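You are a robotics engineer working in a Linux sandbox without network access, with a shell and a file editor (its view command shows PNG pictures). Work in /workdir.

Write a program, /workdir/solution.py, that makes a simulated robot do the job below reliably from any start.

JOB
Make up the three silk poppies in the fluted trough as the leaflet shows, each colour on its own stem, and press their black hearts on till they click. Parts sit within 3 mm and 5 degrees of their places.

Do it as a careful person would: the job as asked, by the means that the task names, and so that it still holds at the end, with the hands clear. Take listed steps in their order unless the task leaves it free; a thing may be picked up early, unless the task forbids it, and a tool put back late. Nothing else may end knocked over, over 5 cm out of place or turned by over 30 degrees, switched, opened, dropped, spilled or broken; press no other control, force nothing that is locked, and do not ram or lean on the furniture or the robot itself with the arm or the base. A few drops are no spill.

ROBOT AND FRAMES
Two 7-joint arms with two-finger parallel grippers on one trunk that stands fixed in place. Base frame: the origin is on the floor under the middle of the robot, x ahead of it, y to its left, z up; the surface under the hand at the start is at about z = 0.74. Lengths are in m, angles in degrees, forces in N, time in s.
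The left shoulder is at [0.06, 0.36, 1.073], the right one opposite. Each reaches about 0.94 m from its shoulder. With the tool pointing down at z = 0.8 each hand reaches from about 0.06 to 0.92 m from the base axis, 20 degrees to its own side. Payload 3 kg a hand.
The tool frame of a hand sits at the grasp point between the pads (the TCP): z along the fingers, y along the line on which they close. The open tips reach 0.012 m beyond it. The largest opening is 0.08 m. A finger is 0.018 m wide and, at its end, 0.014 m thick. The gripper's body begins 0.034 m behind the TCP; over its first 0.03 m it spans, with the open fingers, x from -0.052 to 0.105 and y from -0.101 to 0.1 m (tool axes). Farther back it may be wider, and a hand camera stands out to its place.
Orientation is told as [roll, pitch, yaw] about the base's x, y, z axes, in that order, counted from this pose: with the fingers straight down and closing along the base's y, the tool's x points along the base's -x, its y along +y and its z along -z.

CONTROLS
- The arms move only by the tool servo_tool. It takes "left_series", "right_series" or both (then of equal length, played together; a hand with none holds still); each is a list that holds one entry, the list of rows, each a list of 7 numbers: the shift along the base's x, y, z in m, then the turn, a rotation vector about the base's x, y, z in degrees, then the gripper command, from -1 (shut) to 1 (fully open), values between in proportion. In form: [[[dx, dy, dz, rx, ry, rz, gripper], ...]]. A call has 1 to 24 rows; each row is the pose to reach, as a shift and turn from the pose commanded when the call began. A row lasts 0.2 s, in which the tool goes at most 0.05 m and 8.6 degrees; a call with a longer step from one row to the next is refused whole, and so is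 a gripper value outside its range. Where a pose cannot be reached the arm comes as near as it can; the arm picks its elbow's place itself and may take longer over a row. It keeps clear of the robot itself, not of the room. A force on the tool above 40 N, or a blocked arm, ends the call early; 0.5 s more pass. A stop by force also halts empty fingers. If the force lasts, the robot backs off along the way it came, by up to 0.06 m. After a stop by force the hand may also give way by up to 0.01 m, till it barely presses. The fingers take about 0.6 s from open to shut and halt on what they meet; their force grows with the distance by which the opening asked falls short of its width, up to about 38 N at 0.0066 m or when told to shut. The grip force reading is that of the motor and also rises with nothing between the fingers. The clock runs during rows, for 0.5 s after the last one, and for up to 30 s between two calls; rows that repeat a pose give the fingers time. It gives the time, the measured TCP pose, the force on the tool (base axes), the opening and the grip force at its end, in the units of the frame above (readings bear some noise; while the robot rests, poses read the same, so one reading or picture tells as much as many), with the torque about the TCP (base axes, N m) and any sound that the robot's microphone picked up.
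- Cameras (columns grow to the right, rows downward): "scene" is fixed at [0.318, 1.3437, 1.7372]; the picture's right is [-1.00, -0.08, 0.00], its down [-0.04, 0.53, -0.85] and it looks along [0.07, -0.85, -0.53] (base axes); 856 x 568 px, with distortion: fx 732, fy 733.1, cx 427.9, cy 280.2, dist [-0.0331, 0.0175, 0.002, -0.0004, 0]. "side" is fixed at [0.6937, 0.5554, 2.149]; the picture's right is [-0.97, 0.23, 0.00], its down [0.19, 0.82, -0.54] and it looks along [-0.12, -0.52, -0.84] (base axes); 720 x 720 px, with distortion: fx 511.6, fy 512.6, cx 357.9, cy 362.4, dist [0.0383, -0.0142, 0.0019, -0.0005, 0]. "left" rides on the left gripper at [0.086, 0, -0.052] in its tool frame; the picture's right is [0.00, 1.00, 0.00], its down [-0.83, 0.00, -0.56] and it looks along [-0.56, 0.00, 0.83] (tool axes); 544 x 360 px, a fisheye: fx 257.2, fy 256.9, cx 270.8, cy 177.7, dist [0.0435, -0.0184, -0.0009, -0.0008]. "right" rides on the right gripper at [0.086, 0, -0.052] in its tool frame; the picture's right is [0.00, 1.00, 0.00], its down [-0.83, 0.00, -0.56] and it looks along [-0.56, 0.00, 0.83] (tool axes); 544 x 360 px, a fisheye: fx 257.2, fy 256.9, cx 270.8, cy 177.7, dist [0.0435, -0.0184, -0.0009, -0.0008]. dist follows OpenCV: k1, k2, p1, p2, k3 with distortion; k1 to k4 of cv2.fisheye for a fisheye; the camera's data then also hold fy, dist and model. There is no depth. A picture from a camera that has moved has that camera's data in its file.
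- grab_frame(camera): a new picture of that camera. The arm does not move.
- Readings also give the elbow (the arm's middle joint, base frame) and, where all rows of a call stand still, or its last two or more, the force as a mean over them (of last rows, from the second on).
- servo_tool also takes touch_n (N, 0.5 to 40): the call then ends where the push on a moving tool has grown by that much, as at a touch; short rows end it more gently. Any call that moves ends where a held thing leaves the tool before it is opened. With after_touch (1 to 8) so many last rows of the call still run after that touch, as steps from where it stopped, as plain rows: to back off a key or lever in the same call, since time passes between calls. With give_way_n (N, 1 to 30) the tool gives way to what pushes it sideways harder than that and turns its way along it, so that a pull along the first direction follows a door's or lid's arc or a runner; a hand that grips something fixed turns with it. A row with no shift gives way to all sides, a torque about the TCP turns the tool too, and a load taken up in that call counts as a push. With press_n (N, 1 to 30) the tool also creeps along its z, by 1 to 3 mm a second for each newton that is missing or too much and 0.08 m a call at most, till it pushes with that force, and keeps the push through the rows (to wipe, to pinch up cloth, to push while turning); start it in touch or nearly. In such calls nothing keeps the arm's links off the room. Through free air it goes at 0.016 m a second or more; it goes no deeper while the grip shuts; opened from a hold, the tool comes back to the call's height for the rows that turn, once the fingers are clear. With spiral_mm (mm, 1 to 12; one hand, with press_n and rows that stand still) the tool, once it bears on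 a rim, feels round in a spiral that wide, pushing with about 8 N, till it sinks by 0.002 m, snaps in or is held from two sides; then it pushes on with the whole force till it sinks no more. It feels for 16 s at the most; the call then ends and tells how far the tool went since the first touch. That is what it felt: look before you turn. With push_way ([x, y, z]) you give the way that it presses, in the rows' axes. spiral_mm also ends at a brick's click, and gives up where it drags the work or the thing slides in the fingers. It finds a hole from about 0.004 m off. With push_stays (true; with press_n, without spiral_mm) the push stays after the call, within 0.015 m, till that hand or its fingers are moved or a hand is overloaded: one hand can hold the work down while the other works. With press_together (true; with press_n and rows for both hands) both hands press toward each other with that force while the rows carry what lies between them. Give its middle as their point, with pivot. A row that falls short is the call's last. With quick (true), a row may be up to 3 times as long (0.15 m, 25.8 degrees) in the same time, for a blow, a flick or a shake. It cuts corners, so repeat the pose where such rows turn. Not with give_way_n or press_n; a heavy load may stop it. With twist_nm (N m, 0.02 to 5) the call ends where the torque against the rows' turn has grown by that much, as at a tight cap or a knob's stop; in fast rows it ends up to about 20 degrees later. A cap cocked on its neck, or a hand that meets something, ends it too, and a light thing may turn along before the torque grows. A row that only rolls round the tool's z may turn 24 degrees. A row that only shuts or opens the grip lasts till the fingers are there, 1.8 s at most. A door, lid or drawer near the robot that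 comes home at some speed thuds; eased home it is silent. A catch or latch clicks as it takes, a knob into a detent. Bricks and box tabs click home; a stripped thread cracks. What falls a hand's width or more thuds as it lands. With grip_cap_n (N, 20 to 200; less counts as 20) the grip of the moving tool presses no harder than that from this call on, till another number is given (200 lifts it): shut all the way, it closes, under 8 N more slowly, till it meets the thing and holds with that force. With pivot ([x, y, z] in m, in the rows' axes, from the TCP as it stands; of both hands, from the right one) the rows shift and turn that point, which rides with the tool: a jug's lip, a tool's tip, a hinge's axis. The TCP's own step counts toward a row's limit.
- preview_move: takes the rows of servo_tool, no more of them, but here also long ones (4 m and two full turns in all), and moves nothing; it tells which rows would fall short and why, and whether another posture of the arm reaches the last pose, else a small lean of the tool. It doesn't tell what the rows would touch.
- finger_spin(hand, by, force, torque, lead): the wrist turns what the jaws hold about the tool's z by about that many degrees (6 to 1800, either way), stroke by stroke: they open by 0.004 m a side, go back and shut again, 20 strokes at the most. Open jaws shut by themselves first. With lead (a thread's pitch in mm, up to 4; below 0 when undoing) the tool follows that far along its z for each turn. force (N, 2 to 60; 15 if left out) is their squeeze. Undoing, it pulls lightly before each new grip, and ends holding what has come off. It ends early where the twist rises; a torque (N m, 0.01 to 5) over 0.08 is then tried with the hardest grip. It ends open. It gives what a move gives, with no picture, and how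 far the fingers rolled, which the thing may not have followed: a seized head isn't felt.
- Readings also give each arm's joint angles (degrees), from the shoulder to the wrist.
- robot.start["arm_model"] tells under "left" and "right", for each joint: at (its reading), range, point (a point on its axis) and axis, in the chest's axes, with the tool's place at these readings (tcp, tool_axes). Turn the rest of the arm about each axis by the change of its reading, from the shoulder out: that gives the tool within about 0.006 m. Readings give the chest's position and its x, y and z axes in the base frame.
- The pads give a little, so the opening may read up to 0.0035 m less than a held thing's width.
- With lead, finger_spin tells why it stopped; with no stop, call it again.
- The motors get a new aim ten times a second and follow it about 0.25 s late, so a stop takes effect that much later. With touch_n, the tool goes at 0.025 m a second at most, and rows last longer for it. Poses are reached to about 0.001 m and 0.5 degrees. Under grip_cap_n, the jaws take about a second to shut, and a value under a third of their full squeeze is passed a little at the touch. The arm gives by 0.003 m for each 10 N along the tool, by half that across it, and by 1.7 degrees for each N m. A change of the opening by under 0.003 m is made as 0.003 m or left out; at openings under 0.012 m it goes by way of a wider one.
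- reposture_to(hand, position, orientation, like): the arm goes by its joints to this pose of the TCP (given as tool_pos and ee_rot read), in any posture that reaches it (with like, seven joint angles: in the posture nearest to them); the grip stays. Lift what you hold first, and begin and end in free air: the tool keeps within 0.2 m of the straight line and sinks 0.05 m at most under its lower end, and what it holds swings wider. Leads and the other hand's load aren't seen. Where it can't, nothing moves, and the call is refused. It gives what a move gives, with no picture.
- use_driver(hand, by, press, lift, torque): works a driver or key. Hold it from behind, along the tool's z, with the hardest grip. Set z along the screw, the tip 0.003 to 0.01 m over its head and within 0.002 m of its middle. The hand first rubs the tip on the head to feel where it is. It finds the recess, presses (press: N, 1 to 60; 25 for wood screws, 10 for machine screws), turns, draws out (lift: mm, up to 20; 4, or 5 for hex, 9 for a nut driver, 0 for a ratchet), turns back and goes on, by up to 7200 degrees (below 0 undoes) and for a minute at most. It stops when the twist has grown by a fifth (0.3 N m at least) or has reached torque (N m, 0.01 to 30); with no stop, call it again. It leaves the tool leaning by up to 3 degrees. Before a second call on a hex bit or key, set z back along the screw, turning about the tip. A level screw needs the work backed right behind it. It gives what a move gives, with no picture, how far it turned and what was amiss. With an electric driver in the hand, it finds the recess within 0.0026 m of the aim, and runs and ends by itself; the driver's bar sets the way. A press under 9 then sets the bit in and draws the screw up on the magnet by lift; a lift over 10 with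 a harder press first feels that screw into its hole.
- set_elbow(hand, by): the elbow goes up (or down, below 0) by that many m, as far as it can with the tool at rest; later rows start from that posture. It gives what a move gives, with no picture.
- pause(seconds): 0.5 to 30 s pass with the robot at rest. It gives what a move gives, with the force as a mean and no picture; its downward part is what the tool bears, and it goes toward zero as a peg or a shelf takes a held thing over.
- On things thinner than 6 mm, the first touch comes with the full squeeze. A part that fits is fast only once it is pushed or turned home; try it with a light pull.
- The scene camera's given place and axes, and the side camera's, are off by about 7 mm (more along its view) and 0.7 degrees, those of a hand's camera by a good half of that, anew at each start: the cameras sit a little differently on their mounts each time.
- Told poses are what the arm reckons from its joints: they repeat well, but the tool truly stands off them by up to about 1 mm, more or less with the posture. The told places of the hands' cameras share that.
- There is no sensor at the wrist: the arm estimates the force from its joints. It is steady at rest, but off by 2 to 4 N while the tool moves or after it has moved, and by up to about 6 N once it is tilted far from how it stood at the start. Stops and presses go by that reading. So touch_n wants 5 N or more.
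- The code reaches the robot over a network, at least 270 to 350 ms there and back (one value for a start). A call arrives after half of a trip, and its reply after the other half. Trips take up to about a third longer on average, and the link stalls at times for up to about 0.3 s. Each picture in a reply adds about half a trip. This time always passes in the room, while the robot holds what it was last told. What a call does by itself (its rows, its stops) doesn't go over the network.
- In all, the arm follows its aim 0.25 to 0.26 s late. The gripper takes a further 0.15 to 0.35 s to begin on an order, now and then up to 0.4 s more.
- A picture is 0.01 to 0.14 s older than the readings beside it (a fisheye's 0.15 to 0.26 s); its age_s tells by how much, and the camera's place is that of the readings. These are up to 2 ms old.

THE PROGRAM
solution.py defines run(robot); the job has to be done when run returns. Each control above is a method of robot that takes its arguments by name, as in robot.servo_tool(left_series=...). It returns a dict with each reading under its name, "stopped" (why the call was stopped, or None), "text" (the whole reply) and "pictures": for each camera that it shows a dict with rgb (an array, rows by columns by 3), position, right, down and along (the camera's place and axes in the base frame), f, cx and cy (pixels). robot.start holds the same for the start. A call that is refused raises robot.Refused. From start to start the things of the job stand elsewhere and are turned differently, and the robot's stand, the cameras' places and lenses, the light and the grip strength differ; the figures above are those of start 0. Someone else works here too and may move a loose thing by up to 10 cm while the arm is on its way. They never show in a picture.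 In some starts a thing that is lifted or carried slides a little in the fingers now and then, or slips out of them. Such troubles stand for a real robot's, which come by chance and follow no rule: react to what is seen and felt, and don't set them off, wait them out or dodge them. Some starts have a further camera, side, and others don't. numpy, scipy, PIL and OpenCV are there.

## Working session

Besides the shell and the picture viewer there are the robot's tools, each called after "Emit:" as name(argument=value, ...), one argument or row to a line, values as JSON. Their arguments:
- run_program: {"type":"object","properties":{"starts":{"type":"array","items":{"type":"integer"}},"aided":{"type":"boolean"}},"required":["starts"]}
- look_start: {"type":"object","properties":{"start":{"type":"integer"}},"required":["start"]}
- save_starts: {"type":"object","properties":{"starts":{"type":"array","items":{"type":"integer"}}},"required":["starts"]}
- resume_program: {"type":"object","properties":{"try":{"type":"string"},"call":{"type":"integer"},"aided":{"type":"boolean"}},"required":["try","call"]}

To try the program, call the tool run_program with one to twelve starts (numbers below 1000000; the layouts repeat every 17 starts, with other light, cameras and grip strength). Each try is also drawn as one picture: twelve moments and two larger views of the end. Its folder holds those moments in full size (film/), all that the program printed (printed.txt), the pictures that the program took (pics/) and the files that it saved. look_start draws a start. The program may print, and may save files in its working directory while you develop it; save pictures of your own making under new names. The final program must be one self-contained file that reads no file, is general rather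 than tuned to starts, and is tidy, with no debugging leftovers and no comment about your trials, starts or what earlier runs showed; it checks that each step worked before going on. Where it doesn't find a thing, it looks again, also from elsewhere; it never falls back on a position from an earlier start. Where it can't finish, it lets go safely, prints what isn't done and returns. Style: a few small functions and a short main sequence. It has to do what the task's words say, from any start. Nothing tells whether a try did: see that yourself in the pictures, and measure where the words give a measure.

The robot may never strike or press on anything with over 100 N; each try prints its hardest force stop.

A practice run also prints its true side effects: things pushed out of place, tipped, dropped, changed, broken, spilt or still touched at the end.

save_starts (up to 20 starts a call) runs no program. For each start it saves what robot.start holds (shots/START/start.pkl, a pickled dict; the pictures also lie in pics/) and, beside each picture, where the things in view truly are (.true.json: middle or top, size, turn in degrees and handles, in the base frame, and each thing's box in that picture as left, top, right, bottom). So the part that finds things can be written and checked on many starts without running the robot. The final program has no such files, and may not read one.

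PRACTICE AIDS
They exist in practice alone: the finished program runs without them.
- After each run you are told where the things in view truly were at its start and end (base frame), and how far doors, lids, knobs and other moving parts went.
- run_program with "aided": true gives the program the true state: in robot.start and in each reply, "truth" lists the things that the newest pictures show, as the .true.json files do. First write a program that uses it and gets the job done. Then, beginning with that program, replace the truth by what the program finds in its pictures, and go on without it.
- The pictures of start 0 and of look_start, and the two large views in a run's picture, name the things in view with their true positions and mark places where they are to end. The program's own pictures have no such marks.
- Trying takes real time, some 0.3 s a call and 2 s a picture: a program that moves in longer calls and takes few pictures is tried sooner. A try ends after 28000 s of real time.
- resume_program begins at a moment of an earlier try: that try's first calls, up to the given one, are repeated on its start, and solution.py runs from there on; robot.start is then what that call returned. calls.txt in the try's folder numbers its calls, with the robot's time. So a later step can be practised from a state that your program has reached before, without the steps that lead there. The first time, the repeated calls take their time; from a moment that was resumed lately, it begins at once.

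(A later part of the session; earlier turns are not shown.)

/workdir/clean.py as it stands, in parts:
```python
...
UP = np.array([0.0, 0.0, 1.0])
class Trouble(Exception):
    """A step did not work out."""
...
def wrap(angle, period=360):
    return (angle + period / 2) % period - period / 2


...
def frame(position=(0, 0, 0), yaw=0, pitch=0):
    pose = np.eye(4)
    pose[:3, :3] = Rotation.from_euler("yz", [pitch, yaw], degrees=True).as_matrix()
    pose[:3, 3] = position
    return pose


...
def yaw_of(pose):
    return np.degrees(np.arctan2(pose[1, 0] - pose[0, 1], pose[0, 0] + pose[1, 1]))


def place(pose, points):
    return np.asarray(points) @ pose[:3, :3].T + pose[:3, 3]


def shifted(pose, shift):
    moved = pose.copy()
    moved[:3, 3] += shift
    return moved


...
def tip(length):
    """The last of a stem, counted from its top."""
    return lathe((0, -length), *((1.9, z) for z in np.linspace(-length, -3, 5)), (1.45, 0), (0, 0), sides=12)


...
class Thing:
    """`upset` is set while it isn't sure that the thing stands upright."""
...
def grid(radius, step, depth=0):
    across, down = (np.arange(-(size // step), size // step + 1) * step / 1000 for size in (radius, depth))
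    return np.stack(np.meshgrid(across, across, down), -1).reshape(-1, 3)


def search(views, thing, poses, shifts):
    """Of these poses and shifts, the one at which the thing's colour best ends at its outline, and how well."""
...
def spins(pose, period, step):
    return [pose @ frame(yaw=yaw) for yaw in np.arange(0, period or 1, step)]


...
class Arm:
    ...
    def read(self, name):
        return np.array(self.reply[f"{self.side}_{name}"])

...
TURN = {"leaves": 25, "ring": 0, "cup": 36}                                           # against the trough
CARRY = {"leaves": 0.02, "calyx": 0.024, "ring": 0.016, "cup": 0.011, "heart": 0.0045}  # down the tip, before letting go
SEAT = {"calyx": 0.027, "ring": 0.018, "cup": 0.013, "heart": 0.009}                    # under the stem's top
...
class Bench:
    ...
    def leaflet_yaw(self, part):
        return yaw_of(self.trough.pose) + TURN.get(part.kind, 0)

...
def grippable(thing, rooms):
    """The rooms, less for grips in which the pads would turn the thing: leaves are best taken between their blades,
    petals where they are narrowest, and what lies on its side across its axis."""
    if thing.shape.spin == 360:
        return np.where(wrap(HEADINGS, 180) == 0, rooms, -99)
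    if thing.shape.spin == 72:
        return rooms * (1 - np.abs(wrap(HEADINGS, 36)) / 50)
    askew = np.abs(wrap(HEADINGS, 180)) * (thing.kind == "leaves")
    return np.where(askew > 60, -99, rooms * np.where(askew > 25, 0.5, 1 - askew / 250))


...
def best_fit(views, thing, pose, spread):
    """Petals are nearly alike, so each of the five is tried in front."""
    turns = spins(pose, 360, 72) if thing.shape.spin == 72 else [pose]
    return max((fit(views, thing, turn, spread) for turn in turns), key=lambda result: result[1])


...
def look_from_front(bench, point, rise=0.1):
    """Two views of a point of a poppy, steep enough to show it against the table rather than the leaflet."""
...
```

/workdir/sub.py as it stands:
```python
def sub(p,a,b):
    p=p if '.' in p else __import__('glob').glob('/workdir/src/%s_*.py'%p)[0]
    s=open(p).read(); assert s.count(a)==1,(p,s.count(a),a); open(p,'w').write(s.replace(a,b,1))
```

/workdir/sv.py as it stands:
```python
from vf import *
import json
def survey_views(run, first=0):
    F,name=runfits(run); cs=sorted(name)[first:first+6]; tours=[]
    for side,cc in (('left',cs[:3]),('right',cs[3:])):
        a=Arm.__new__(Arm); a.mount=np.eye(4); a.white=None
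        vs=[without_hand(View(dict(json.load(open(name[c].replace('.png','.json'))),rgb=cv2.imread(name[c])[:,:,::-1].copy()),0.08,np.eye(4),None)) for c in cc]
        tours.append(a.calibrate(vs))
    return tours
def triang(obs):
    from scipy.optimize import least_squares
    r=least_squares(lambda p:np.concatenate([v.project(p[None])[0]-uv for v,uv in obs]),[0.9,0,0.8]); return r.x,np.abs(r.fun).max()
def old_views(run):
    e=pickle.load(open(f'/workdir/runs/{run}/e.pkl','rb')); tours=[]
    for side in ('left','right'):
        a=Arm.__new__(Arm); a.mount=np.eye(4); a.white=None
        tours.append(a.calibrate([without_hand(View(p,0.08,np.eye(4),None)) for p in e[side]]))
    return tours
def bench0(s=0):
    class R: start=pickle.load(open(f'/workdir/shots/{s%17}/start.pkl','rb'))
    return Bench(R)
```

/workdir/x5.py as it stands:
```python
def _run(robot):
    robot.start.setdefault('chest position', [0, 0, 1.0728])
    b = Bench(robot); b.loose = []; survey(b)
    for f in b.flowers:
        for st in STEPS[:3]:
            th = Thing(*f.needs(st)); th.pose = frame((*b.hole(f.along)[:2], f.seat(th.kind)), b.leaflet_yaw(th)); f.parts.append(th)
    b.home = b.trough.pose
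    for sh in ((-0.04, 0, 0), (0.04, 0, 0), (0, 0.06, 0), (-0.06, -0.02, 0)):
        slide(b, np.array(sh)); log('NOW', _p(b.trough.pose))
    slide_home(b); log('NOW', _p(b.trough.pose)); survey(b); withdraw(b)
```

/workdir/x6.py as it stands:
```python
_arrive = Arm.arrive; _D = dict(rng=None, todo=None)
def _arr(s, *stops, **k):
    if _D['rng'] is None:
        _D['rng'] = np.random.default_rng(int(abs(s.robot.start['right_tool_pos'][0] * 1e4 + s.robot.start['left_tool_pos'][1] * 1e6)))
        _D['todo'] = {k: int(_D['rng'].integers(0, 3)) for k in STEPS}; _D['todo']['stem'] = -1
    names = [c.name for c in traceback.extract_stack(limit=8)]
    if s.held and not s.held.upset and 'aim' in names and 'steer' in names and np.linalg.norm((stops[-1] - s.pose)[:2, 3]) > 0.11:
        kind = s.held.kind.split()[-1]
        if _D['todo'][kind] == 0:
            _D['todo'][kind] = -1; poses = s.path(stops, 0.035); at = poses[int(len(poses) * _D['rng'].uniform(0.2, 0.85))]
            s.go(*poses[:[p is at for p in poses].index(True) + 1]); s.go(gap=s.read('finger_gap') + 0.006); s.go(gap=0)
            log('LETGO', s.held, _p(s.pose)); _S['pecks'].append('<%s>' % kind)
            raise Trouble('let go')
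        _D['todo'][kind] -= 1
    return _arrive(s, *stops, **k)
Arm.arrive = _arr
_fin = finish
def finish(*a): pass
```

```bash
cd /workdir && cat src/h_work.py src/j_job.py
```

```text
# ---------------------------------------------------------------- taking and placing

PECKS = [(0, 0), (1.2, 0), (-1.2, 0), (0.6, 1), (-0.6, -1), (-0.6, 1), (0.6, -1), (2.4, 0), (-2.4, 0),
         (1.8, 1), (-1.8, 1), (-1.8, -1), (1.8, -1), (3.6, 0), (-3.6, 0)]  # ahead and across, in mm
SLIDES = sorted((np.array([x, y, 0]) / 100 for x in range(-12, 5, 2) for y in range(-14, 15, 2) if x or y), key=np.linalg.norm)


def look_at(bench, arm, site, tool, gap=None):
    """Three views of a site: from high above, and from either side of the way down to it."""
    views = []
    for lookout in site.lookouts(arm, tool):
        travel(bench, arm, lookout, None if arm.held else gap or site.opening(tool))
        views.append(arm.look())
    return views


def best_fit(views, thing, pose, spread):
    """Petals are nearly alike, so each of the five is tried in front."""
    turns = spins(pose, 360, 72) if thing.shape.spin == 72 else [pose]
    return max((fit(views, thing, turn, spread) for turn in turns), key=lambda result: result[1])


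def locate(views, thing, height=3, least=0.4):
    """Finds a thing again near where it was, in close views, to a fraction of a mm."""
    lean = 2 if "stem" in thing.kind else 0
    yaws = range(-10, 11, 1 if thing.kind == "foam" else 10) if thing.shape.spin else [0]
    turns = [thing.pose @ frame(yaw=yaw) for yaw in yaws]
    pose, _ = search(views, thing, turns, grid(13, 1.3))
    pose, _ = search(views, thing, [pose], grid(4, 1, height))
    pose, share = best_fit(views, thing, pose, (3, 3, height, lean, lean, 6 * bool(thing.shape.spin)))
    if share < least:
        raise Trouble(f"the {thing} is not where it was")
    return pose


def best_turn(views, thing, pose, shifts):
    """The pads may turn a thing by up to half the way from one firm grip to the next."""
    return search(views, thing, [pose @ frame(yaw=yaw) for yaw in np.linspace(-0.25, 0.25, 19) * thing.shape.spin], shifts)[0]


def after_slide(views, thing, pose, spread):
    """The best fit if the thing has slid down, swung or turned between the pads."""
    middle = place(pose, UP * thing.shape.hold)
    swings = np.linspace(-1, 1, 21) * (5 if "stem" in thing.kind else 30)
    drops = np.outer(np.arange(-0.016, 0.0021, 0.001), UP)
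    pose, _ = search(views, thing, [turned(pose, (0, swing, 0), middle) for swing in swings], drops)
    pose = best_turn(views, thing, pose, drops / 5) if thing.shape.spin else pose
    return fit(views, thing, fit(views, thing, pose, spread)[0], spread)


def feel_grip(arm, views, just_gripped=False):
    """Measures how the held thing sits in the fingers. Spreads count from the hand: ahead, across and up."""
    thing, level = arm.held, tool_frame((0, 0, 0), 0, tilt_of(views[-1].tool))
    views = [view.seen_from(view.tool @ np.linalg.inv(level)) for view in views if abs(view.gap - views[-1].gap) < 0.0004]
    before, is_stem, spin = level @ arm.grip, "stem" in thing.kind, bool(thing.shape.spin)
    if just_gripped:
        spread = (0.3, 1, 0.3, 2, 1, 0) if is_stem else (0.15, 1, 0.7, 0.3, 0.3, 8 * spin)
        pose, share = fit(views, thing, before, spread)
        other, better = fit(views, thing, best_turn(views, thing, before, grid(0, 1)), spread) if spin else (pose, share)
    else:
        pose, share = fit(views, thing, before, (0.3, 0.3, 0.3, 1, 3, 0) if is_stem else (0.03, 0.3, 0.7, 0.3, 0.2, 2 * spin))
        other, better = after_slide(views, thing, before, (1, 0.3, 2, 1, 6, 0) if is_stem else (0.6, 0.3, 3, 0.5, 4, 4 * spin))
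    if 1 - better < 0.75 * (1 - share):
        pose, share = other, better
    if is_stem and not just_gripped:
        foot = Thing("foot", "green")
        pose, _ = search(views[:1], foot, [pose], np.outer(np.arange(-0.012, 0.012, 0.0005), (1, 0, 0)))
        pose, _ = fit(views[:1], foot, pose, (2, 0.3, 0, 0, 0, 0), (3, 2, 1.5))
    arm.grip = np.linalg.inv(level) @ pose
    return share


def close_on(arm, site, tool, force):
    """Goes down to a thing from over it and grips it."""
    arm.arrive(shifted(tool, UP * site.hover), gap=site.opening(tool))
    arm.arrive(shifted(tool, UP * 0.006), tool, step=0.012)
    arm.squeeze(site.thing, force)


def open_and_rise(arm, rise, by=0.014):
    arm.go(gap=arm.read("finger_gap") + by)
    arm.arrive(shifted(arm.pose, UP * rise), step=0.015)


def slide(bench, shift):
    """Slides the trough over the table. It drags behind and turns a little, so it is looked at before and after."""
    def look_over(tool):
        travel(bench, arm, shifted(tool @ back, UP * 0.07), OPEN)
        return locate([arm.look()], Thing("foam", "green", bench.trough.pose), 0.3, 0.25)

    room, arm, tool = choose_trough_grip(bench, shift)
    if room < ENOUGH:
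        raise Trouble("there is no room to slide the trough")
    back, start = frame((0, 0, -0.06)), bench.trough.pose
    before = look_over(tool)
    tool = before @ np.linalg.inv(start) @ tool
    arm.arrive(tool @ back, tool, step=0.012)
    arm.squeeze(bench.trough, 200)
    arm.go(shifted(tool, shift + 0.005 * unit(shift)), shifted(tool, shift), step=0.005)
    bench.move_trough(shifted(start, shift))
    arm.go(gap=OPEN)
    arm.go(arm.pose @ back, step=0.012)
    bench.move_trough(look_over(shifted(tool, shift)) @ np.linalg.inv(before) @ start)


def make_room(bench, choose, score):
    """Where there is little room, slides the trough aside if that makes for more, and no farther than it takes."""
    here, best = bench.trough.pose, (max(score + 2, ENOUGH), None)
    for shift in SLIDES if score < 5 else []:
        if best[0] < 10 and choose_trough_grip(bench, shift)[0] > ENOUGH:
            bench.move_trough(shifted(here, shift))
            best = best_of([best, (choose()[0], shift)])
            bench.move_trough(here)
    if best[1] is not None:
        bench.home = here if bench.home is None else bench.home
        slide(bench, best[1])
        raise Trouble("the trough was in the way and has been slid aside")


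def grasp(bench, choose):
    """Looks closely at the thing that `choose` picks out and grips it; returns the arm, the site and the pose seen."""
    for _ in range(3):
        score, site, arm, tool = choose()
        make_room(bench, choose, score)
        thing = site.thing
        if score < ENOUGH:
            raise Trouble(f"there is no room to take the {thing} to its place")
        seen = locate(look_at(bench, arm, site, tool), thing, least=0.25 if thing.upset else 0.4)
        floors = STEM_FLOORS if "stem" in thing.kind and not thing.upset else [TABLE]
        thing.pose = shifted(seen, UP * min(np.subtract(floors, seen[2, 3]), key=abs))
        heading = heading_of(tool) + wrap(yaw_of(seen) - yaw_of(site.pose), 36) * (thing.shape.spin == 360)
        site = Site(bench, thing, thing.pose)
        tool = site.tool(heading, tilt_of(tool))
        if site.room(arm, tool) > 1:
            close_on(arm, site, tool, 20 if SHAPES[thing.kind].spin else 200)
            arm.held, arm.doubt = thing, False
            return arm, site, seen
    raise Trouble(f"the {thing} lies closer to something than it seemed")


def pick(bench, things, found):
    """Takes up the handiest of these things."""
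    arm, site, seen = grasp(bench, lambda: choose_grip(bench, things, found))
    view = arm.look()
    arm.grip = np.linalg.inv(view.tool) @ seen
    arm.grip[1, 3] -= place(arm.grip, UP * arm.held.shape.hold)[1]
    feel_grip(arm, [view], just_gripped=True)
    arm.sag = (view.tool @ arm.grip - site.pose)[2, 3]
    arm.arrive(shifted(arm.pose, UP * site.hover), step=0.015)


def examine(bench, thing):
    """Looks from close by how a part lies that may have fallen over."""
    bench.mirages.append(thing.pose[:3, 3])
    site = Site(bench, Thing("calyx", "green"), shifted(thing.pose, UP * 0.03), hover=0.025, skip=[thing])
    arm, tool = site.handiest(bench.arms)
    views = look_at(bench, arm, site, tool, OPEN)
    score, pose, shape = best_of((score + share, pose, model.shape) for model in attitudes(thing)
                                 for pose, score, share in [lay_over(views, model, thing.pose[:3, 3])])
    if score < 0.8:
        raise Trouble(f"the {thing} is not where it seemed to be")
    bench.mirages.pop()
    thing.pose, thing.shape, thing.upset = pose, shape, bool(shape.fall)


def pick_fallen(bench, flower, thing):
    """Takes up a part that has fallen over, so that it can be put down more upright."""
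    arm, site, _ = grasp(bench, lambda: choose_righting(bench, flower, thing))
    arm.grip, arm.sag, arm.doubt = righted_grip(thing, arm.pose), 0, "stem" not in thing.kind
    thing.shape = thing.shape.righted
    arm.arrive(shifted(arm.pose, UP * site.hover), step=0.01)


def mouth(bench, site, views):
    """The point at which the held thing's foot has to enter: a hole's middle, or the top of a stem."""
    kind, flower = site.thing.kind, site.flower
    if "stem" in kind:
        target = Thing("eyelet", "white", frame(bench.hole(flower.along)))
    else:
        in_red = flower.colour == "red" and kind in ("cup", "heart")
        target = Thing(f"tip for {kind}", "not red" if in_red else "deep green", frame(flower.top()))
    return np.append(locate(views, target, 0.3 if "stem" in kind else 3, 0.18)[:2, 3], target.pose[2, 3])


def aim(bench, arm, site, pose, depth):
    """Brings the held thing just over its place; returns the tool's pose at which it is about to enter."""
    tool, foot_views = pose @ np.linalg.inv(arm.grip), []
    if "stem" in arm.held.kind:  # its foot shows only against the table, not against the foam
        travel(bench, arm, arm.within(shifted(tool, bench.trough.pose[:3, :3] @ (0, -0.085, site.hover))))
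        foot_views.append(arm.look())
    views = look_at(bench, arm, site, tool)
    for closer in (True, False):
        share = feel_grip(arm, foot_views + views)
        entry = mouth(bench, site, [without_held(view, arm) for view in views]) + UP * arm.sag
        tool = frame(entry, yaw_of(pose)) @ np.linalg.inv(arm.grip)
        if share < 0.2 or arm.clearance(shifted(tool, -UP * depth), site.opening(tool), site.points) < 0.001:
            arm.doubt = True
            raise Trouble(f"the {arm.held} sits too badly in the fingers")
        if closer:
            arm.arrive(shifted(tool, UP * (site.hover - depth)), shifted(tool, UP * 0.008), step=0.02)
            views.append(arm.look())
    return tool


def peck(arm, tool, depth, offsets):
    """Dips the held thing into its place, trying round about where it meets a rim; tells whether it went in."""
    for ahead, across in offsets:
        start = shifted(tool, frame(yaw=heading_of(tool))[:3, :3] @ (ahead, across, 0) / 1000)
        arm.arrive(shifted(start, UP * 0.004))
        arm.go(shifted(start, -UP * 0.0045), step=0.004)
        lag = arm.lag()
        if lag < 0.0022 and depth > 0.005:
            arm.go(shifted(start, -UP * depth), step=0.005, touch_n=9)
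        if lag < 0.0022 and start[2, 3] - arm.pose[2, 3] > depth / 2:
            return True
        arm.go(shifted(start, UP * (0.004 if lag < 0.007 else 0.016)))
        if lag > 0.007:
            break
    return False


def thread(bench, arm, site, pose):
    """Puts the held part on its stem, or the held stem in its hole. A stem swings in the fingers when it meets
    a rim, so it is measured anew after each dip."""
    is_stem = "stem" in arm.held.kind
    depth = HOLE_DEPTH - 0.001 if is_stem else CARRY[arm.held.kind]
    for offsets in [[offset] for offset in PECKS[:9]] if is_stem else [PECKS[:3], PECKS[:9], PECKS]:
        if peck(arm, aim(bench, arm, site, pose, depth), depth, offsets):
            return
    arm.doubt = True
    raise Trouble(f"the {arm.held} does not go in")


def set_down(bench, arm, site, pose):
    """Stands the held part on the table."""
    travel(bench, arm, shifted(pose @ np.linalg.inv(arm.grip), UP * site.hover))
    if not arm.held.upset:
        feel_grip(arm, [arm.look()])
    tool = shifted(pose @ np.linalg.inv(arm.grip), UP * (arm.sag + 0.0005))
    arm.go(shifted(tool, UP * 0.015), tool, step=0.005, touch_n=9)


def put(bench, arm, found):
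    """Leaves what the arm holds at the best of these places; returns that site.
    A part that slips out right over its place may well have landed there."""
    thing, (site, pose) = arm.held, choose_drop(arm, found)
    try:
        (thread if site.flower else set_down)(bench, arm, site, pose)
    except Trouble:
        if arm.grips(thing) or np.linalg.norm((arm.pose @ arm.grip - pose)[:2, 3]) > 0.01:
            raise
        thing.upset = True
    thing.pose, arm.held = shifted(arm.pose @ arm.grip, -UP * arm.sag), None
    open_and_rise(arm, site.hover, 0.007 if thing.kind == "heart" else 0.014)
    return site


# ---------------------------------------------------------------- checking and finishing

LAID_LOW = -80  # the tilt at which the fingers reach in under the petals


def look_from_front(bench, point, rise=0.1):
    """Two views of a point of a poppy, steep enough to show it against the table rather than the leaflet."""
    arm = min(bench.arms, key=lambda arm: np.linalg.norm(arm.pose[:3, 3] - point) + (arm.sign * point[1] < -0.1))
    heading, views = yaw_of(bench.trough.pose) + 90, []
    for aside in (0.055 * arm.sign, -0.055 * arm.sign):
        travel(bench, arm, arm.within(tool_frame(place(frame(point, heading), (-0.09, aside, rise)), heading, 15)), OPEN)
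        views.append(arm.look())
    return views


def check_seat(bench, flower, part):
    """Looks whether the part sits where it belongs; returns by how much it is turned from the leaflet's way."""
    seat = frame((*part.pose[:2, 3], flower.seat(part.kind)), yaw_of(part.pose))
    model, proud = (Thing("crown", "yellow"), 0.003) if part.kind == "heart" else (part, 0)
    for rise in (0.1, 0.06, 0.14):
        views = look_from_front(bench, place(seat, UP * part.shape.hold), rise)
        pose, _ = search(views, model, spins(shifted(seat, UP * proud), model.shape.spin, 6), grid(4, 1.3, 8))
        pose, share = best_fit(views, model, pose, (2, 2, 3, 1, 1, 5 * bool(model.shape.spin)))
        if share > 0.35 and abs(pose[2, 3] - seat[2, 3] - proud) < 0.005 + proud:
            part.pose = frame(seat[:3, 3], yaw_of(pose))
            return wrap(yaw_of(pose) - bench.leaflet_yaw(part), part.shape.spin) if part.shape.spin else 0
    raise Trouble(f"the {part} has not stayed in its place")


def site_on(bench, flower, part):
    return Site(bench, part, part.pose, skip=flower.parts, flower=flower)


def turn_part(bench, site, angle):
    """Grips a part of a poppy and turns it a little."""
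    arm, tool = site.handiest(bench.arms, upright=0.2, turn=angle)
    end = turned(tool, UP * angle, site.pose[:3, 3])
    if min(site.room(arm, tool), site.room(arm, end)) < 1:
        raise Trouble(f"there is no room to turn the {site.thing}")
    travel(bench, arm, shifted(tool, UP * site.hover), site.opening(tool))
    close_on(arm, site, tool, 20)
    arm.go(end)
    open_and_rise(arm, site.hover)


def press_heart(bench, flower, lean):
    """Bears on the heart with the edge of the shut fingertips, draws the poppy back by its lean, and presses on,
    a few newtons at a time, till the heart clicks."""
    heart = flower.parts[-1]
    site = site_on(bench, flower, heart)
    arm, tool = site.handiest(bench.arms)
    heart.pose[:2, 3] = locate(look_at(bench, arm, site, tool), Thing("crown", "yellow", heart.pose), least=0.25)[:2, 3]
    _, tool = site.handiest([arm], upright=0.5)
    tool[:3, 3] = place(heart.pose, UP * heart.shape.height) - tool[:3, :3] @ (np.interp(tilt_of(tool), (0, 10), (0, 0.007)), 0, 0.012)
    travel(bench, arm, shifted(tool, UP * 0.04))
    arm.arrive(shifted(tool, UP * 0.035), gap=0, grip_cap_n=200)
    arm.arrive(shifted(tool, UP * 0.012), step=0.01)
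    rest, snaps = arm.read("ft_force")[2], arm.snaps
    for depth in np.arange(-0.003, 0.025, 0.002):
        arm.go(shifted(tool, -UP * depth), step=0.004)
        bears = arm.lag() > 0.0015
        if bears and lean.any():
            tool, lean = shifted(tool, -lean), 0 * lean
            arm.go(shifted(tool, -UP * depth), step=0.002)
        flower.clicked |= arm.snaps > snaps
        if (flower.clicked and not lean.any()) or arm.read("ft_force")[2] - rest > 30:
            break
    arm.go(shifted(tool, UP * 0.006), step=0.003)
    arm.go(shifted(tool, UP * 0.04), step=0.01)
    flower.clicked |= arm.snaps > snaps


def find_lean(bench, flower):
    """How far the poppy's heart stands from over its hole. Both are looked at alike, so the camera's errors cancel."""
    heart, hole = flower.parts[-1], bench.hole(flower.along)
    foot = locate(look_from_front(bench, hole), Thing("eyelet", "white", frame(hole)), least=0.25)[:3, 3]
    crown = Thing("crown", "yellow", heart.pose)
    lean = (locate(look_from_front(bench, place(heart.pose, UP * 0.021)), crown, least=0.25)[:3, 3] - foot) * [1, 1, 0]
    for part in flower.parts:
        part.pose[:2, 3] = (foot + lean * (part.pose[2, 3] - foot[2]) / (heart.pose[2, 3] - foot[2]))[:2]
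    return lean


def blade_sweep(leaves, turn, farther, ahead):
    """The poses in which a corner of the shut fingertips, pointing `ahead`, pushes a blade round by this angle."""
    last, way, poses = ahead + wrap(yaw_of(leaves.pose) + turn + 90 - ahead, 180), np.sign(turn), []
    for push in last + way * np.linspace(-abs(turn) - 18, farther, 3 + int(abs(turn)) // 10):
        tool = tool_frame(place(frame(leaves.pose[:3, 3], push), (-0.0064, -0.019 * way, 0.012)), ahead + 180, LAID_LOW)
        poses.append(tool @ frame((0, 0.014 * np.clip((push - ahead) / 5, -1, 1), -0.012)))
    back = frame(yaw=ahead)[:3, :3] @ (-0.05, 0, 0)
    return [shifted(poses[0], back), *poses, shifted(poses[-1], back)]


def push_leaves(bench, flower, turn, farther):
    """Under the petals there is no room to grip the leaves, so they are turned from the front, with the hand laid low.
    The wrist bends that way only if the fingers point to the arm's own side."""
    leaves, ahead = flower.parts[1], yaw_of(bench.trough.pose) + 90
    points = bench.points(leaves)

    def room(arm, heading):
        reaching = np.degrees(np.arctan2(*(leaves.pose[:3, 3] - arm.shoulder)[1::-1]))
        return min((arm.sign * (heading - reaching) - 10) / 2000, *(min(arm.clearance(pose, 0, points), arm.slack(pose) / 2)
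                                                                    for pose in blade_sweep(leaves, turn, farther, heading)))

    arm, heading = max(itertools.product(bench.arms, ahead + np.arange(-30, 31, 5)), key=lambda choice: room(*choice))
    if room(arm, heading) < 0.001:
        raise Trouble("there is no room to turn the leaves")
    sweep = blade_sweep(leaves, turn, farther, heading)
    front = tool_frame(place(frame(leaves.pose[:3, 3], heading), (-0.15, 0, 0.08)), heading + 180, -20)
    travel(bench, arm, front, 0)
    arm.arrive(sweep[0], sweep[1], step=0.012)
    arm.arrive(*sweep[2:-1], step=0.002)
    arm.arrive(sweep[-1], front, step=0.012)


# ---------------------------------------------------------------- the job

LEAN, ASKEW = 0.0025, {"leaves": 2, "ring": 3.2, "cup": 3.2}  # what is let pass


def lift_clear(bench):
    """Frees the hands after a mishap and lifts them a little."""
    for arm in bench.arms:
        if arm.held and not arm.grips(arm.held):
            arm.held.upset, arm.held = True, None
        if not arm.held and arm.gap == 0:
            arm.go(gap=arm.read("finger_gap") + 0.014)
        if arm.pose[2, 3] < 1:
            away = UP if abs(tilt_of(arm.pose)) < 42 or arm.held else -arm.pose[:3, 2]
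            arm.go(arm.within(shifted(arm.pose, away * 0.05)), step=0.015)


def persist(bench, name, action, *arguments, attempts=9):
    """Tries an action till it works, looking the bench over again after each mishap; tells whether it did."""
    for attempt in range(attempts):
        try:
            if attempt:
                lift_clear(bench)
                survey(bench, 0.04 * (attempt % 3 - 1))
            action(bench, *arguments)
            return True
        except (Trouble, bench.robot.Refused) as trouble:
            print(f"{name}: {trouble}")
    print(f"Not done: {name}.")
    return False


def next_parts(bench, flower, step):
    """The things from which the flower's next part is to be taken. What has fallen over is seen to first."""
    things = [] if bench.holder() else bench.in_sight(*flower.needs(step))
    for thing in things:
        if thing.upset:
            examine(bench, thing)
        if thing.upset:
            if choose_righting(bench, flower, thing)[0] > 2 * ENOUGH:
                pick_fallen(bench, flower, thing)
            return [thing]
    return things or [bench.holder().held]


def carry(bench, flower, step):
    """Takes the flower's next part one leg of its way: to its place, or to where it can be gripped better."""
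    things = next_parts(bench, flower, step)
    goal, found = ways(bench, flower, things[0])
    if not bench.holder():
        if goal:
            make_room(bench, lambda: [goal_site(bench, flower, things[0]).rooms(bench.arms).max()], found[0][2].max())
        pick(bench, things, found)
    arm = bench.holder()
    part = arm.held
    if put(bench, arm, [way for way in found if not (arm.doubt and way[0] is goal)] or found) is goal:
        flower.arm, part.shape, part.upset = arm, SHAPES[part.kind], True
        check_seat(bench, flower, part)
        part.upset = False
        bench.loose.remove(part)
        flower.parts.append(part)


def mount(bench, flower, step):
    """Brings a part to its place."""
    for _ in range(7):
        carry(bench, flower, step)
        if len(flower.parts) > STEPS.index(step):
            return
    raise Trouble("no grip will do")


def align(bench, flower):
    """Turns the part that went on last the way that the leaflet shows. Leaves lie too low for the hand, but turn with the stem."""
    part = flower.parts[-1]
    for _ in range(6):
        askew = check_seat(bench, flower, part)
        if abs(askew) <= ASKEW[part.kind]:
            return
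        turn_part(bench, site_on(bench, flower, flower.parts[0] if part.kind == "leaves" else part), np.clip(-askew, -30, 30))
    raise Trouble(f"the {part} will not stay turned")


def assemble(bench):
    """Follows the leaflet's steps. A part can still creep round on its stem, so it is turned just before the next goes on."""
    for step, flower in itertools.product(STEPS, bench.flowers):
        if flower.parts and flower.parts[-1].kind in ASKEW:
            persist(bench, f"turning the {flower.parts[-1].kind} of the {flower}", align, flower, attempts=2)
        if not persist(bench, f"the {step} of the {flower}", mount, flower, step):
            print("Not done: the steps that come after it.")
            return False
    return True


def finish(bench, flower):
    """Presses the heart on. The stem has play in its hole and the leaves on the stem, so after that the poppy may have
    to be drawn upright, and its leaves pushed back round; where a push falls short, the next goes farther."""
    turn, farther = 0, 0
    for _ in range(12):
        lean = find_lean(bench, flower)
        upright = np.linalg.norm(lean) < LEAN
        if not (flower.clicked and upright):
            press_heart(bench, flower, lean * (not upright))
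        elif abs(wanted := -check_seat(bench, flower, flower.parts[1])) > ASKEW["leaves"] + 1:
            turn, farther = wanted, farther + 0.7 * np.clip(wanted * np.sign(turn), -9, 9)
            push_leaves(bench, flower, turn, np.clip(farther, -12, 15))
        else:
            return
    raise Trouble("it is not quite straight" if flower.clicked else "its heart has not clicked")


def slide_home(bench):
    """Slides the trough back to where it stood."""
    for _ in range(4):
        if bench.home is not None and np.linalg.norm(shift := (bench.home - bench.trough.pose)[:3, 3]) > 0.012:
            slide(bench, shift)


def withdraw(bench):
    """Leaves nothing in the hands and takes them clear."""
    lift_clear(bench)
    if arm := bench.holder():
        put(bench, arm, ways_aside(bench, arm.held))
    for arm in bench.arms:
        travel(bench, arm, rest_pose(arm))


def run(robot):
    bench = Bench(robot)
    if persist(bench, "looking over the bench", survey) and assemble(bench):
        persist(bench, "sliding the trough back", slide_home, attempts=3)
        for flower in 2 * bench.flowers:
            persist(bench, f"finishing the {flower}", finish, flower, attempts=3)
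    persist(bench, "taking the hands clear", withdraw)
```

```bash
cd /workdir && cat sub.py && cat st.py && cat tr.py && cat vf.py && cat lg.sh && ls runs | tail -30
```

```text
def sub(p,a,b):
    p=p if '.' in p else __import__('glob').glob('/workdir/src/%s_*.py'%p)[0]
    s=open(p).read(); assert s.count(a)==1,(p,s.count(a),a); open(p,'w').write(s.replace(a,b,1))
from sv import *
def load_truth(run): return pickle.load(open(f'/workdir/runs/{run}/truth.pkl','rb'))
def truth_at(T,c):
    t=T[c]; return t['things'] if isinstance(t,dict) else t
def bench_at(run,call):
    T,S=load_truth(run); c=max(k for k in S if k<=call); s=S[c]; b=bench0(int(run.split('start')[1]))
    def th(x):
        t=Thing(x[0],x[1],x[2]); t.shape=[SHAPES[x[0]],*FALLEN.get(x[0],[]),*(f.righted for f in FALLEN.get(x[0],[]))][x[3]]; t.upset=x[4]; return t
    b.trough,b.rack,b.leaflet=map(th,s['large']); b.loose=list(map(th,s['loose'])); b.mirages=s['mirages']
    for f,p in zip(b.flowers,s['flowers']): f.parts=list(map(th,p))
    for a,(m,w,h) in zip(b.arms,s['arms']): a.mount,a.white=m,w
    b.call=c; return b
def tours_after(run,b):
    F,name=runfits(run); cs=[c for c in sorted(name) if c>b.call][:6]; tours=[]
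    for a,cc in zip(b.arms,(cs[:3],cs[3:])):
        tours.append([without_hand(View(dict(json.load(open(name[c].replace('.png','.json'))),rgb=cv2.imread(name[c])[:,:,::-1].copy()),0.08,a.mount,a.white)) for c in cc])
    return tours,cs
import sys,pickle
T,S=pickle.load(open(f'/workdir/runs/{sys.argv[1]}/truth.pkl','rb')); a,b=map(int,sys.argv[2:4]); keys=sys.argv[4].split(','); zmin=float(sys.argv[5]) if len(sys.argv)>5 else 0
last=None
for c in sorted(T):
    if a<=c<=b:
        t=T[c]; t=t['things'] if isinstance(t,dict) else t
        s=' '.join('%s(%d,%d,%d y%d t%d)'%(x['name'].replace('wide petal ','').replace('small petal ','').replace('flower ','')[:4],*[round(1000*v) for v in x['centre']],x['yaw'],x['tilt']) for x in t if any(k in x['name'] for k in keys) and x['centre'][2]>zmin)
        if s!=last: print(c,s)
        last=s
from load import *
import sys,os,re
def runfits(run):
    d=glob.glob('/workdir/runs/%s*'%run)[0] if not os.path.isdir('/workdir/runs/'+run) else '/workdir/runs/'+run
    calls=[int(l.split()[0]) for l in open(d+'/calls.txt') if 'grab_frame' in l]
    pics=sorted([p for p in glob.glob(d+'/pics/*.png') if not os.path.basename(p).startswith('000')],key=lambda p:int(os.path.basename(p).split('_')[0]))
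    if len(pics)<len(calls):
        off=len(open(d+'/calls.txt').readlines())-int(re.search(r'calls (\d+)',open(d+'/printed.txt').read())[1]); calls=[c-off for c in calls if c>off]
    name=dict(zip(calls,pics)); F=pickle.load(open(d+'/fits.pkl','rb'))
    def mk(dd):
        v=View.__new__(View); v.__dict__.update(dd); v.picture=dict(dd['picture']); v.picture['rgb']=cv2.imread(name[v.picture['call']])[:,:,::-1].copy()
        v.rgb=v.picture['rgb'].astype(np.float32); v.tints={}; v.clear=cv2.imdecode(dd['clear'],0); return v
    for f in F: f['get']=(lambda f=f:[mk(x) for x in f['views']])
    return F,name
if __name__=='__main__':
    F,name=runfits(sys.argv[1]); ims=[]; size=int(os.environ.get('SZ',400))
    for a in sys.argv[2:]:
        if a=='list':
            for i,f in enumerate(F): print(i,f['call'],f['who'],f['kind'],[v['picture'].get('call') for v in f['views']],round(f['share'],2))
        elif a[0]=='p': ims.append((255*(cv2.imread(name[int(a[1:])])[::-1,::-1,::-1]/255)**0.6).astype(np.uint8))
        else:
            f=F[int(a)]
            for v in f['get'](): ims.append(show(v,[SHAPES[f['kind']],*FALLEN.get(f['kind'],[]),*(x.righted for x in FALLEN.get(f['kind'],[]))][f.get('att',0)],f['out'],f['colour'],size))
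    if ims: sheet(ims,min(len(ims),int(os.environ.get('COLS',3))),'v/o.png')
#!/bin/sh
# lg.sh RUN from to
awk -F'[[ ]' -v a=$2 -v b=$3 '$2+0>=a && $2+0<=b' runs/$1/log.txt | sed 's/green //; s/the commanded pose now.*//' | cut -c1-${4:-150}
037_start12
037_start2
037_start4
037_start7
037_start8
038_start11
038_start2
038_start4
038_start7
038_start8
039_start306
039_start307
039_start308
039_start309
039_start311
039_start312
039_start314
039_start317
039_start319
039_start320
040_start323
040_start324
040_start325
040_start327
040_start328
040_start330
040_start333
040_start335
040_start338
040_start339
```

```bash
cd /workdir && cp -r src bak/src_ctx10a && python3 - <<'E'
from sub import sub
sub('f','CARRY = {"leaves": 0.02, "calyx": 0.024, "ring": 0.016, "cup": 0.011, "heart": 0.0045}  # down the tip, before letting go',
        'CARRY = {"leaves": 0.0315, "calyx": 0.024, "ring": 0.016, "cup": 0.011, "heart": 0.0045}  # down the stem, before letting go')
sub('h','''    """Dips the held thing into its place, trying round about where it meets a rim; tells whether it went in."""
''','''    """Dips the held thing into its place, trying round about where it meets a rim; tells whether it went in.
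    Leaves also have to get past the shoulder under the stem's tip."""
    enough = depth - 0.0025 if arm.held.kind == "leaves" else depth / 2
''')
sub('h','if lag < 0.0022 and start[2, 3] - arm.pose[2, 3] > depth / 2:','if lag < 0.0022 and start[2, 3] - arm.read("tool_pos")[2] > enough:')
sub('h','''    """The pads may turn a thing by up to half the way from one firm grip to the next."""
    return search(views, thing, [pose @ frame(yaw=yaw) for yaw in np.linspace(-0.25, 0.25, 19) * thing.shape.spin], shifts)[0]''',
'''    """The pads may turn a thing all the way to its nearest firm grip."""
    yaws = np.arange(-70, 71, 5) if thing.kind == "leaves" else np.arange(-18, 19, 2)
    return search(views, thing, [pose @ frame(yaw=yaw) for yaw in yaws], shifts)[0]''')
sub('g','rooms * np.where(askew > 25, 0.5, 1 - askew / 250))','rooms * np.where(askew > 25, 0.35, 1 - askew / 250))')
sub('h','''    """Looks whether the part sits where it belongs; returns by how much it is turned from the leaflet's way."""
    seat = frame((*part.pose[:2, 3], flower.seat(part.kind)), yaw_of(part.pose))
    model, proud = (Thing("crown", "yellow"), 0.003) if part.kind == "heart" else (part, 0)
    for rise in (0.1, 0.06, 0.14):
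        views = look_from_front(bench, place(seat, UP * part.shape.hold), rise)
        pose, _ = search(views, model, spins(shifted(seat, UP * proud), model.shape.spin, 6), grid(4, 1.3, 8))
        pose, share = best_fit(views, model, pose, (2, 2, 3, 1, 1, 5 * bool(model.shape.spin)))
        if share > 0.35 and abs(pose[2, 3] - seat[2, 3] - proud) < 0.005 + proud:
            part.pose = frame(seat[:3, 3], yaw_of(pose))
            return wrap(yaw_of(pose) - bench.leaflet_yaw(part), part.shape.spin) if part.shape.spin else 0
    raise Trouble(f"the {part} has not stayed in its place")
''','''    """Looks whether the part sits where it belongs; returns by how much it is turned from the leaflet's way."""
    seat = frame((*part.pose[:2, 3], flower.seat(part.kind)), yaw_of(part.pose))
    model, proud = (Thing("crown", "yellow"), 0.003) if part.kind == "heart" else (part, 0)
    for rise in (0.055, 0.03, 0.1) if part.kind == "cup" else (0.1, 0.06, 0.14):
        views = look_from_front(bench, place(seat, UP * part.shape.hold), rise)
        pose, _ = search(views, model, spins(shifted(seat, UP * proud), model.shape.spin, 6), grid(4, 1.3, 8 if proud else 4))
        pose, share = best_fit(views, model, pose, (2, 2, 3, 1, 1, 5 * bool(model.shape.spin)))
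        if share > 0.35 and abs(pose[2, 3] - seat[2, 3] - proud) < 0.005 + proud:
            part.pose = frame(seat[:3, 3], yaw_of(pose))
            return wrap(yaw_of(pose) - bench.leaflet_yaw(part), part.shape.spin) if part.shape.spin else 0
    if part is flower.parts[-1]:
        flower.parts.pop().upset = True
    raise Trouble(f"the {part} has not stayed in its place")
''')
E
grep -n "loose" src/*.py dev.py st.py x5.py x6.py t18.py simplan.py sv.py | cut -c1-170; cat t25.py | head -20
```

```text
src/f_bench.py:44:        self.loose = [Thing(*flower.needs(step)) for step in STEPS for flower in self.flowers]
src/f_bench.py:54:        things = [thing for thing in self.loose if (thing.kind, thing.colour) == (kind, colour) and thing.pose is not None]
src/f_bench.py:65:        things = [self.trough, self.rack, self.leaflet, *self.loose, *self.mounted()]
src/f_bench.py:114:        alike = [other for other in (self.rack, self.trough, *self.loose) if other.colour == thing.colour and other.pose is not None]
src/f_bench.py:117:    def find_loose(self, tours):
src/f_bench.py:118:        """Gives each loose thing the best sighting of its kind that nothing else accounts for.
src/f_bench.py:121:        upset = {str(thing) for thing in self.loose if thing.upset}
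src/f_bench.py:122:        for thing in self.loose:
src/f_bench.py:124:        for name, alike in itertools.groupby(sorted(self.loose, key=lambda thing: str(thing) in upset), str):
src/f_bench.py:137:        feet = [thing.pose[:3, 3] for thing in self.loose if "stem" in thing.kind and thing.pose is not None]
src/f_bench.py:209:        bench.find_loose(tours)
src/j_job.py:62:        bench.loose.remove(part)
dev.py:52:    return dict(large=[th(t) for t in (b.trough, b.rack, b.leaflet)], loose=[th(t) for t in b.loose], flowers=[[th(t) for t in f.parts] for f in b.flowers],
dev.py:53:                mirages=list(b.mirages), arms=[(a.mount, a.white, a.held and b.loose.index(a.held)) for a in b.arms])
dev.py:54:_wrap('survey', lambda b, *a: _STATES.update({_S['call']: _state(b)}), lambda st, out, b, *a: log('SURVEY trough', _p(b.trough.pose), '|', '; '.join('%s %s' % (
st.py:9:    b.trough,b.rack,b.leaflet=map(th,s['large']); b.loose=list(map(th,s['loose'])); b.mirages=s['mirages']
x5.py:3:    b = Bench(robot); b.loose = []; survey(b)
t18.py:13:            c=[t for t in b.loose if (t.kind,t.colour)==f.needs(step)]; th=c[0]
t18.py:26:            b.loose.remove(th); th.pose=pose
simplan.py:10:    for th in b.loose:
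simplan.py:20:                c=[t for t in b.loose if (t.kind,t.colour)==f.needs(step)] if leg==0 else [th]
simplan.py:28:            b.loose.remove(th)
from st import *
NM={'leaves':'leaf pair','ring':'wide petal ring','cup':'small petal cup'}
res={}
for run in sorted(os.path.basename(p) for p in glob.glob('runs/%s*'%sys.argv[1])):
    F=pickle.load(open(f'runs/{run}/fits.pkl','rb')); T,S=load_truth(run); by={}
    for i,f in enumerate(F):
        if f['who']=='check_seat' and f['kind'] in NM: by.setdefault(f['call'],[]).append((f['share'],i))
    for c,l in by.items():
        i=max(l)[1]; f=F[i]; tt=[t for t in truth_at(T,c) if t['name']==NM[f['kind']] and np.linalg.norm(np.subtract(t['centre'],f['out'][:3,3]))<0.025]
        if tt:
            e=wrap(yaw_of(f['out'])-tt[0]['yaw'],SHAPES[f['kind']].spin); res.setdefault(f['kind'],[]).append((e,run[-3:],i,f['colour'],round(f['share'],2)))
for k,v in res.items():
    e=np.array([x[0] for x in v]); ok=np.abs(e)<10; print(k,len(e),'mean %.1f sd %.1f'%(e[ok].mean(),e[ok].std()),[(round(x[0],1),*x[1:]) for x in v if abs(x[0])>2.2])
```

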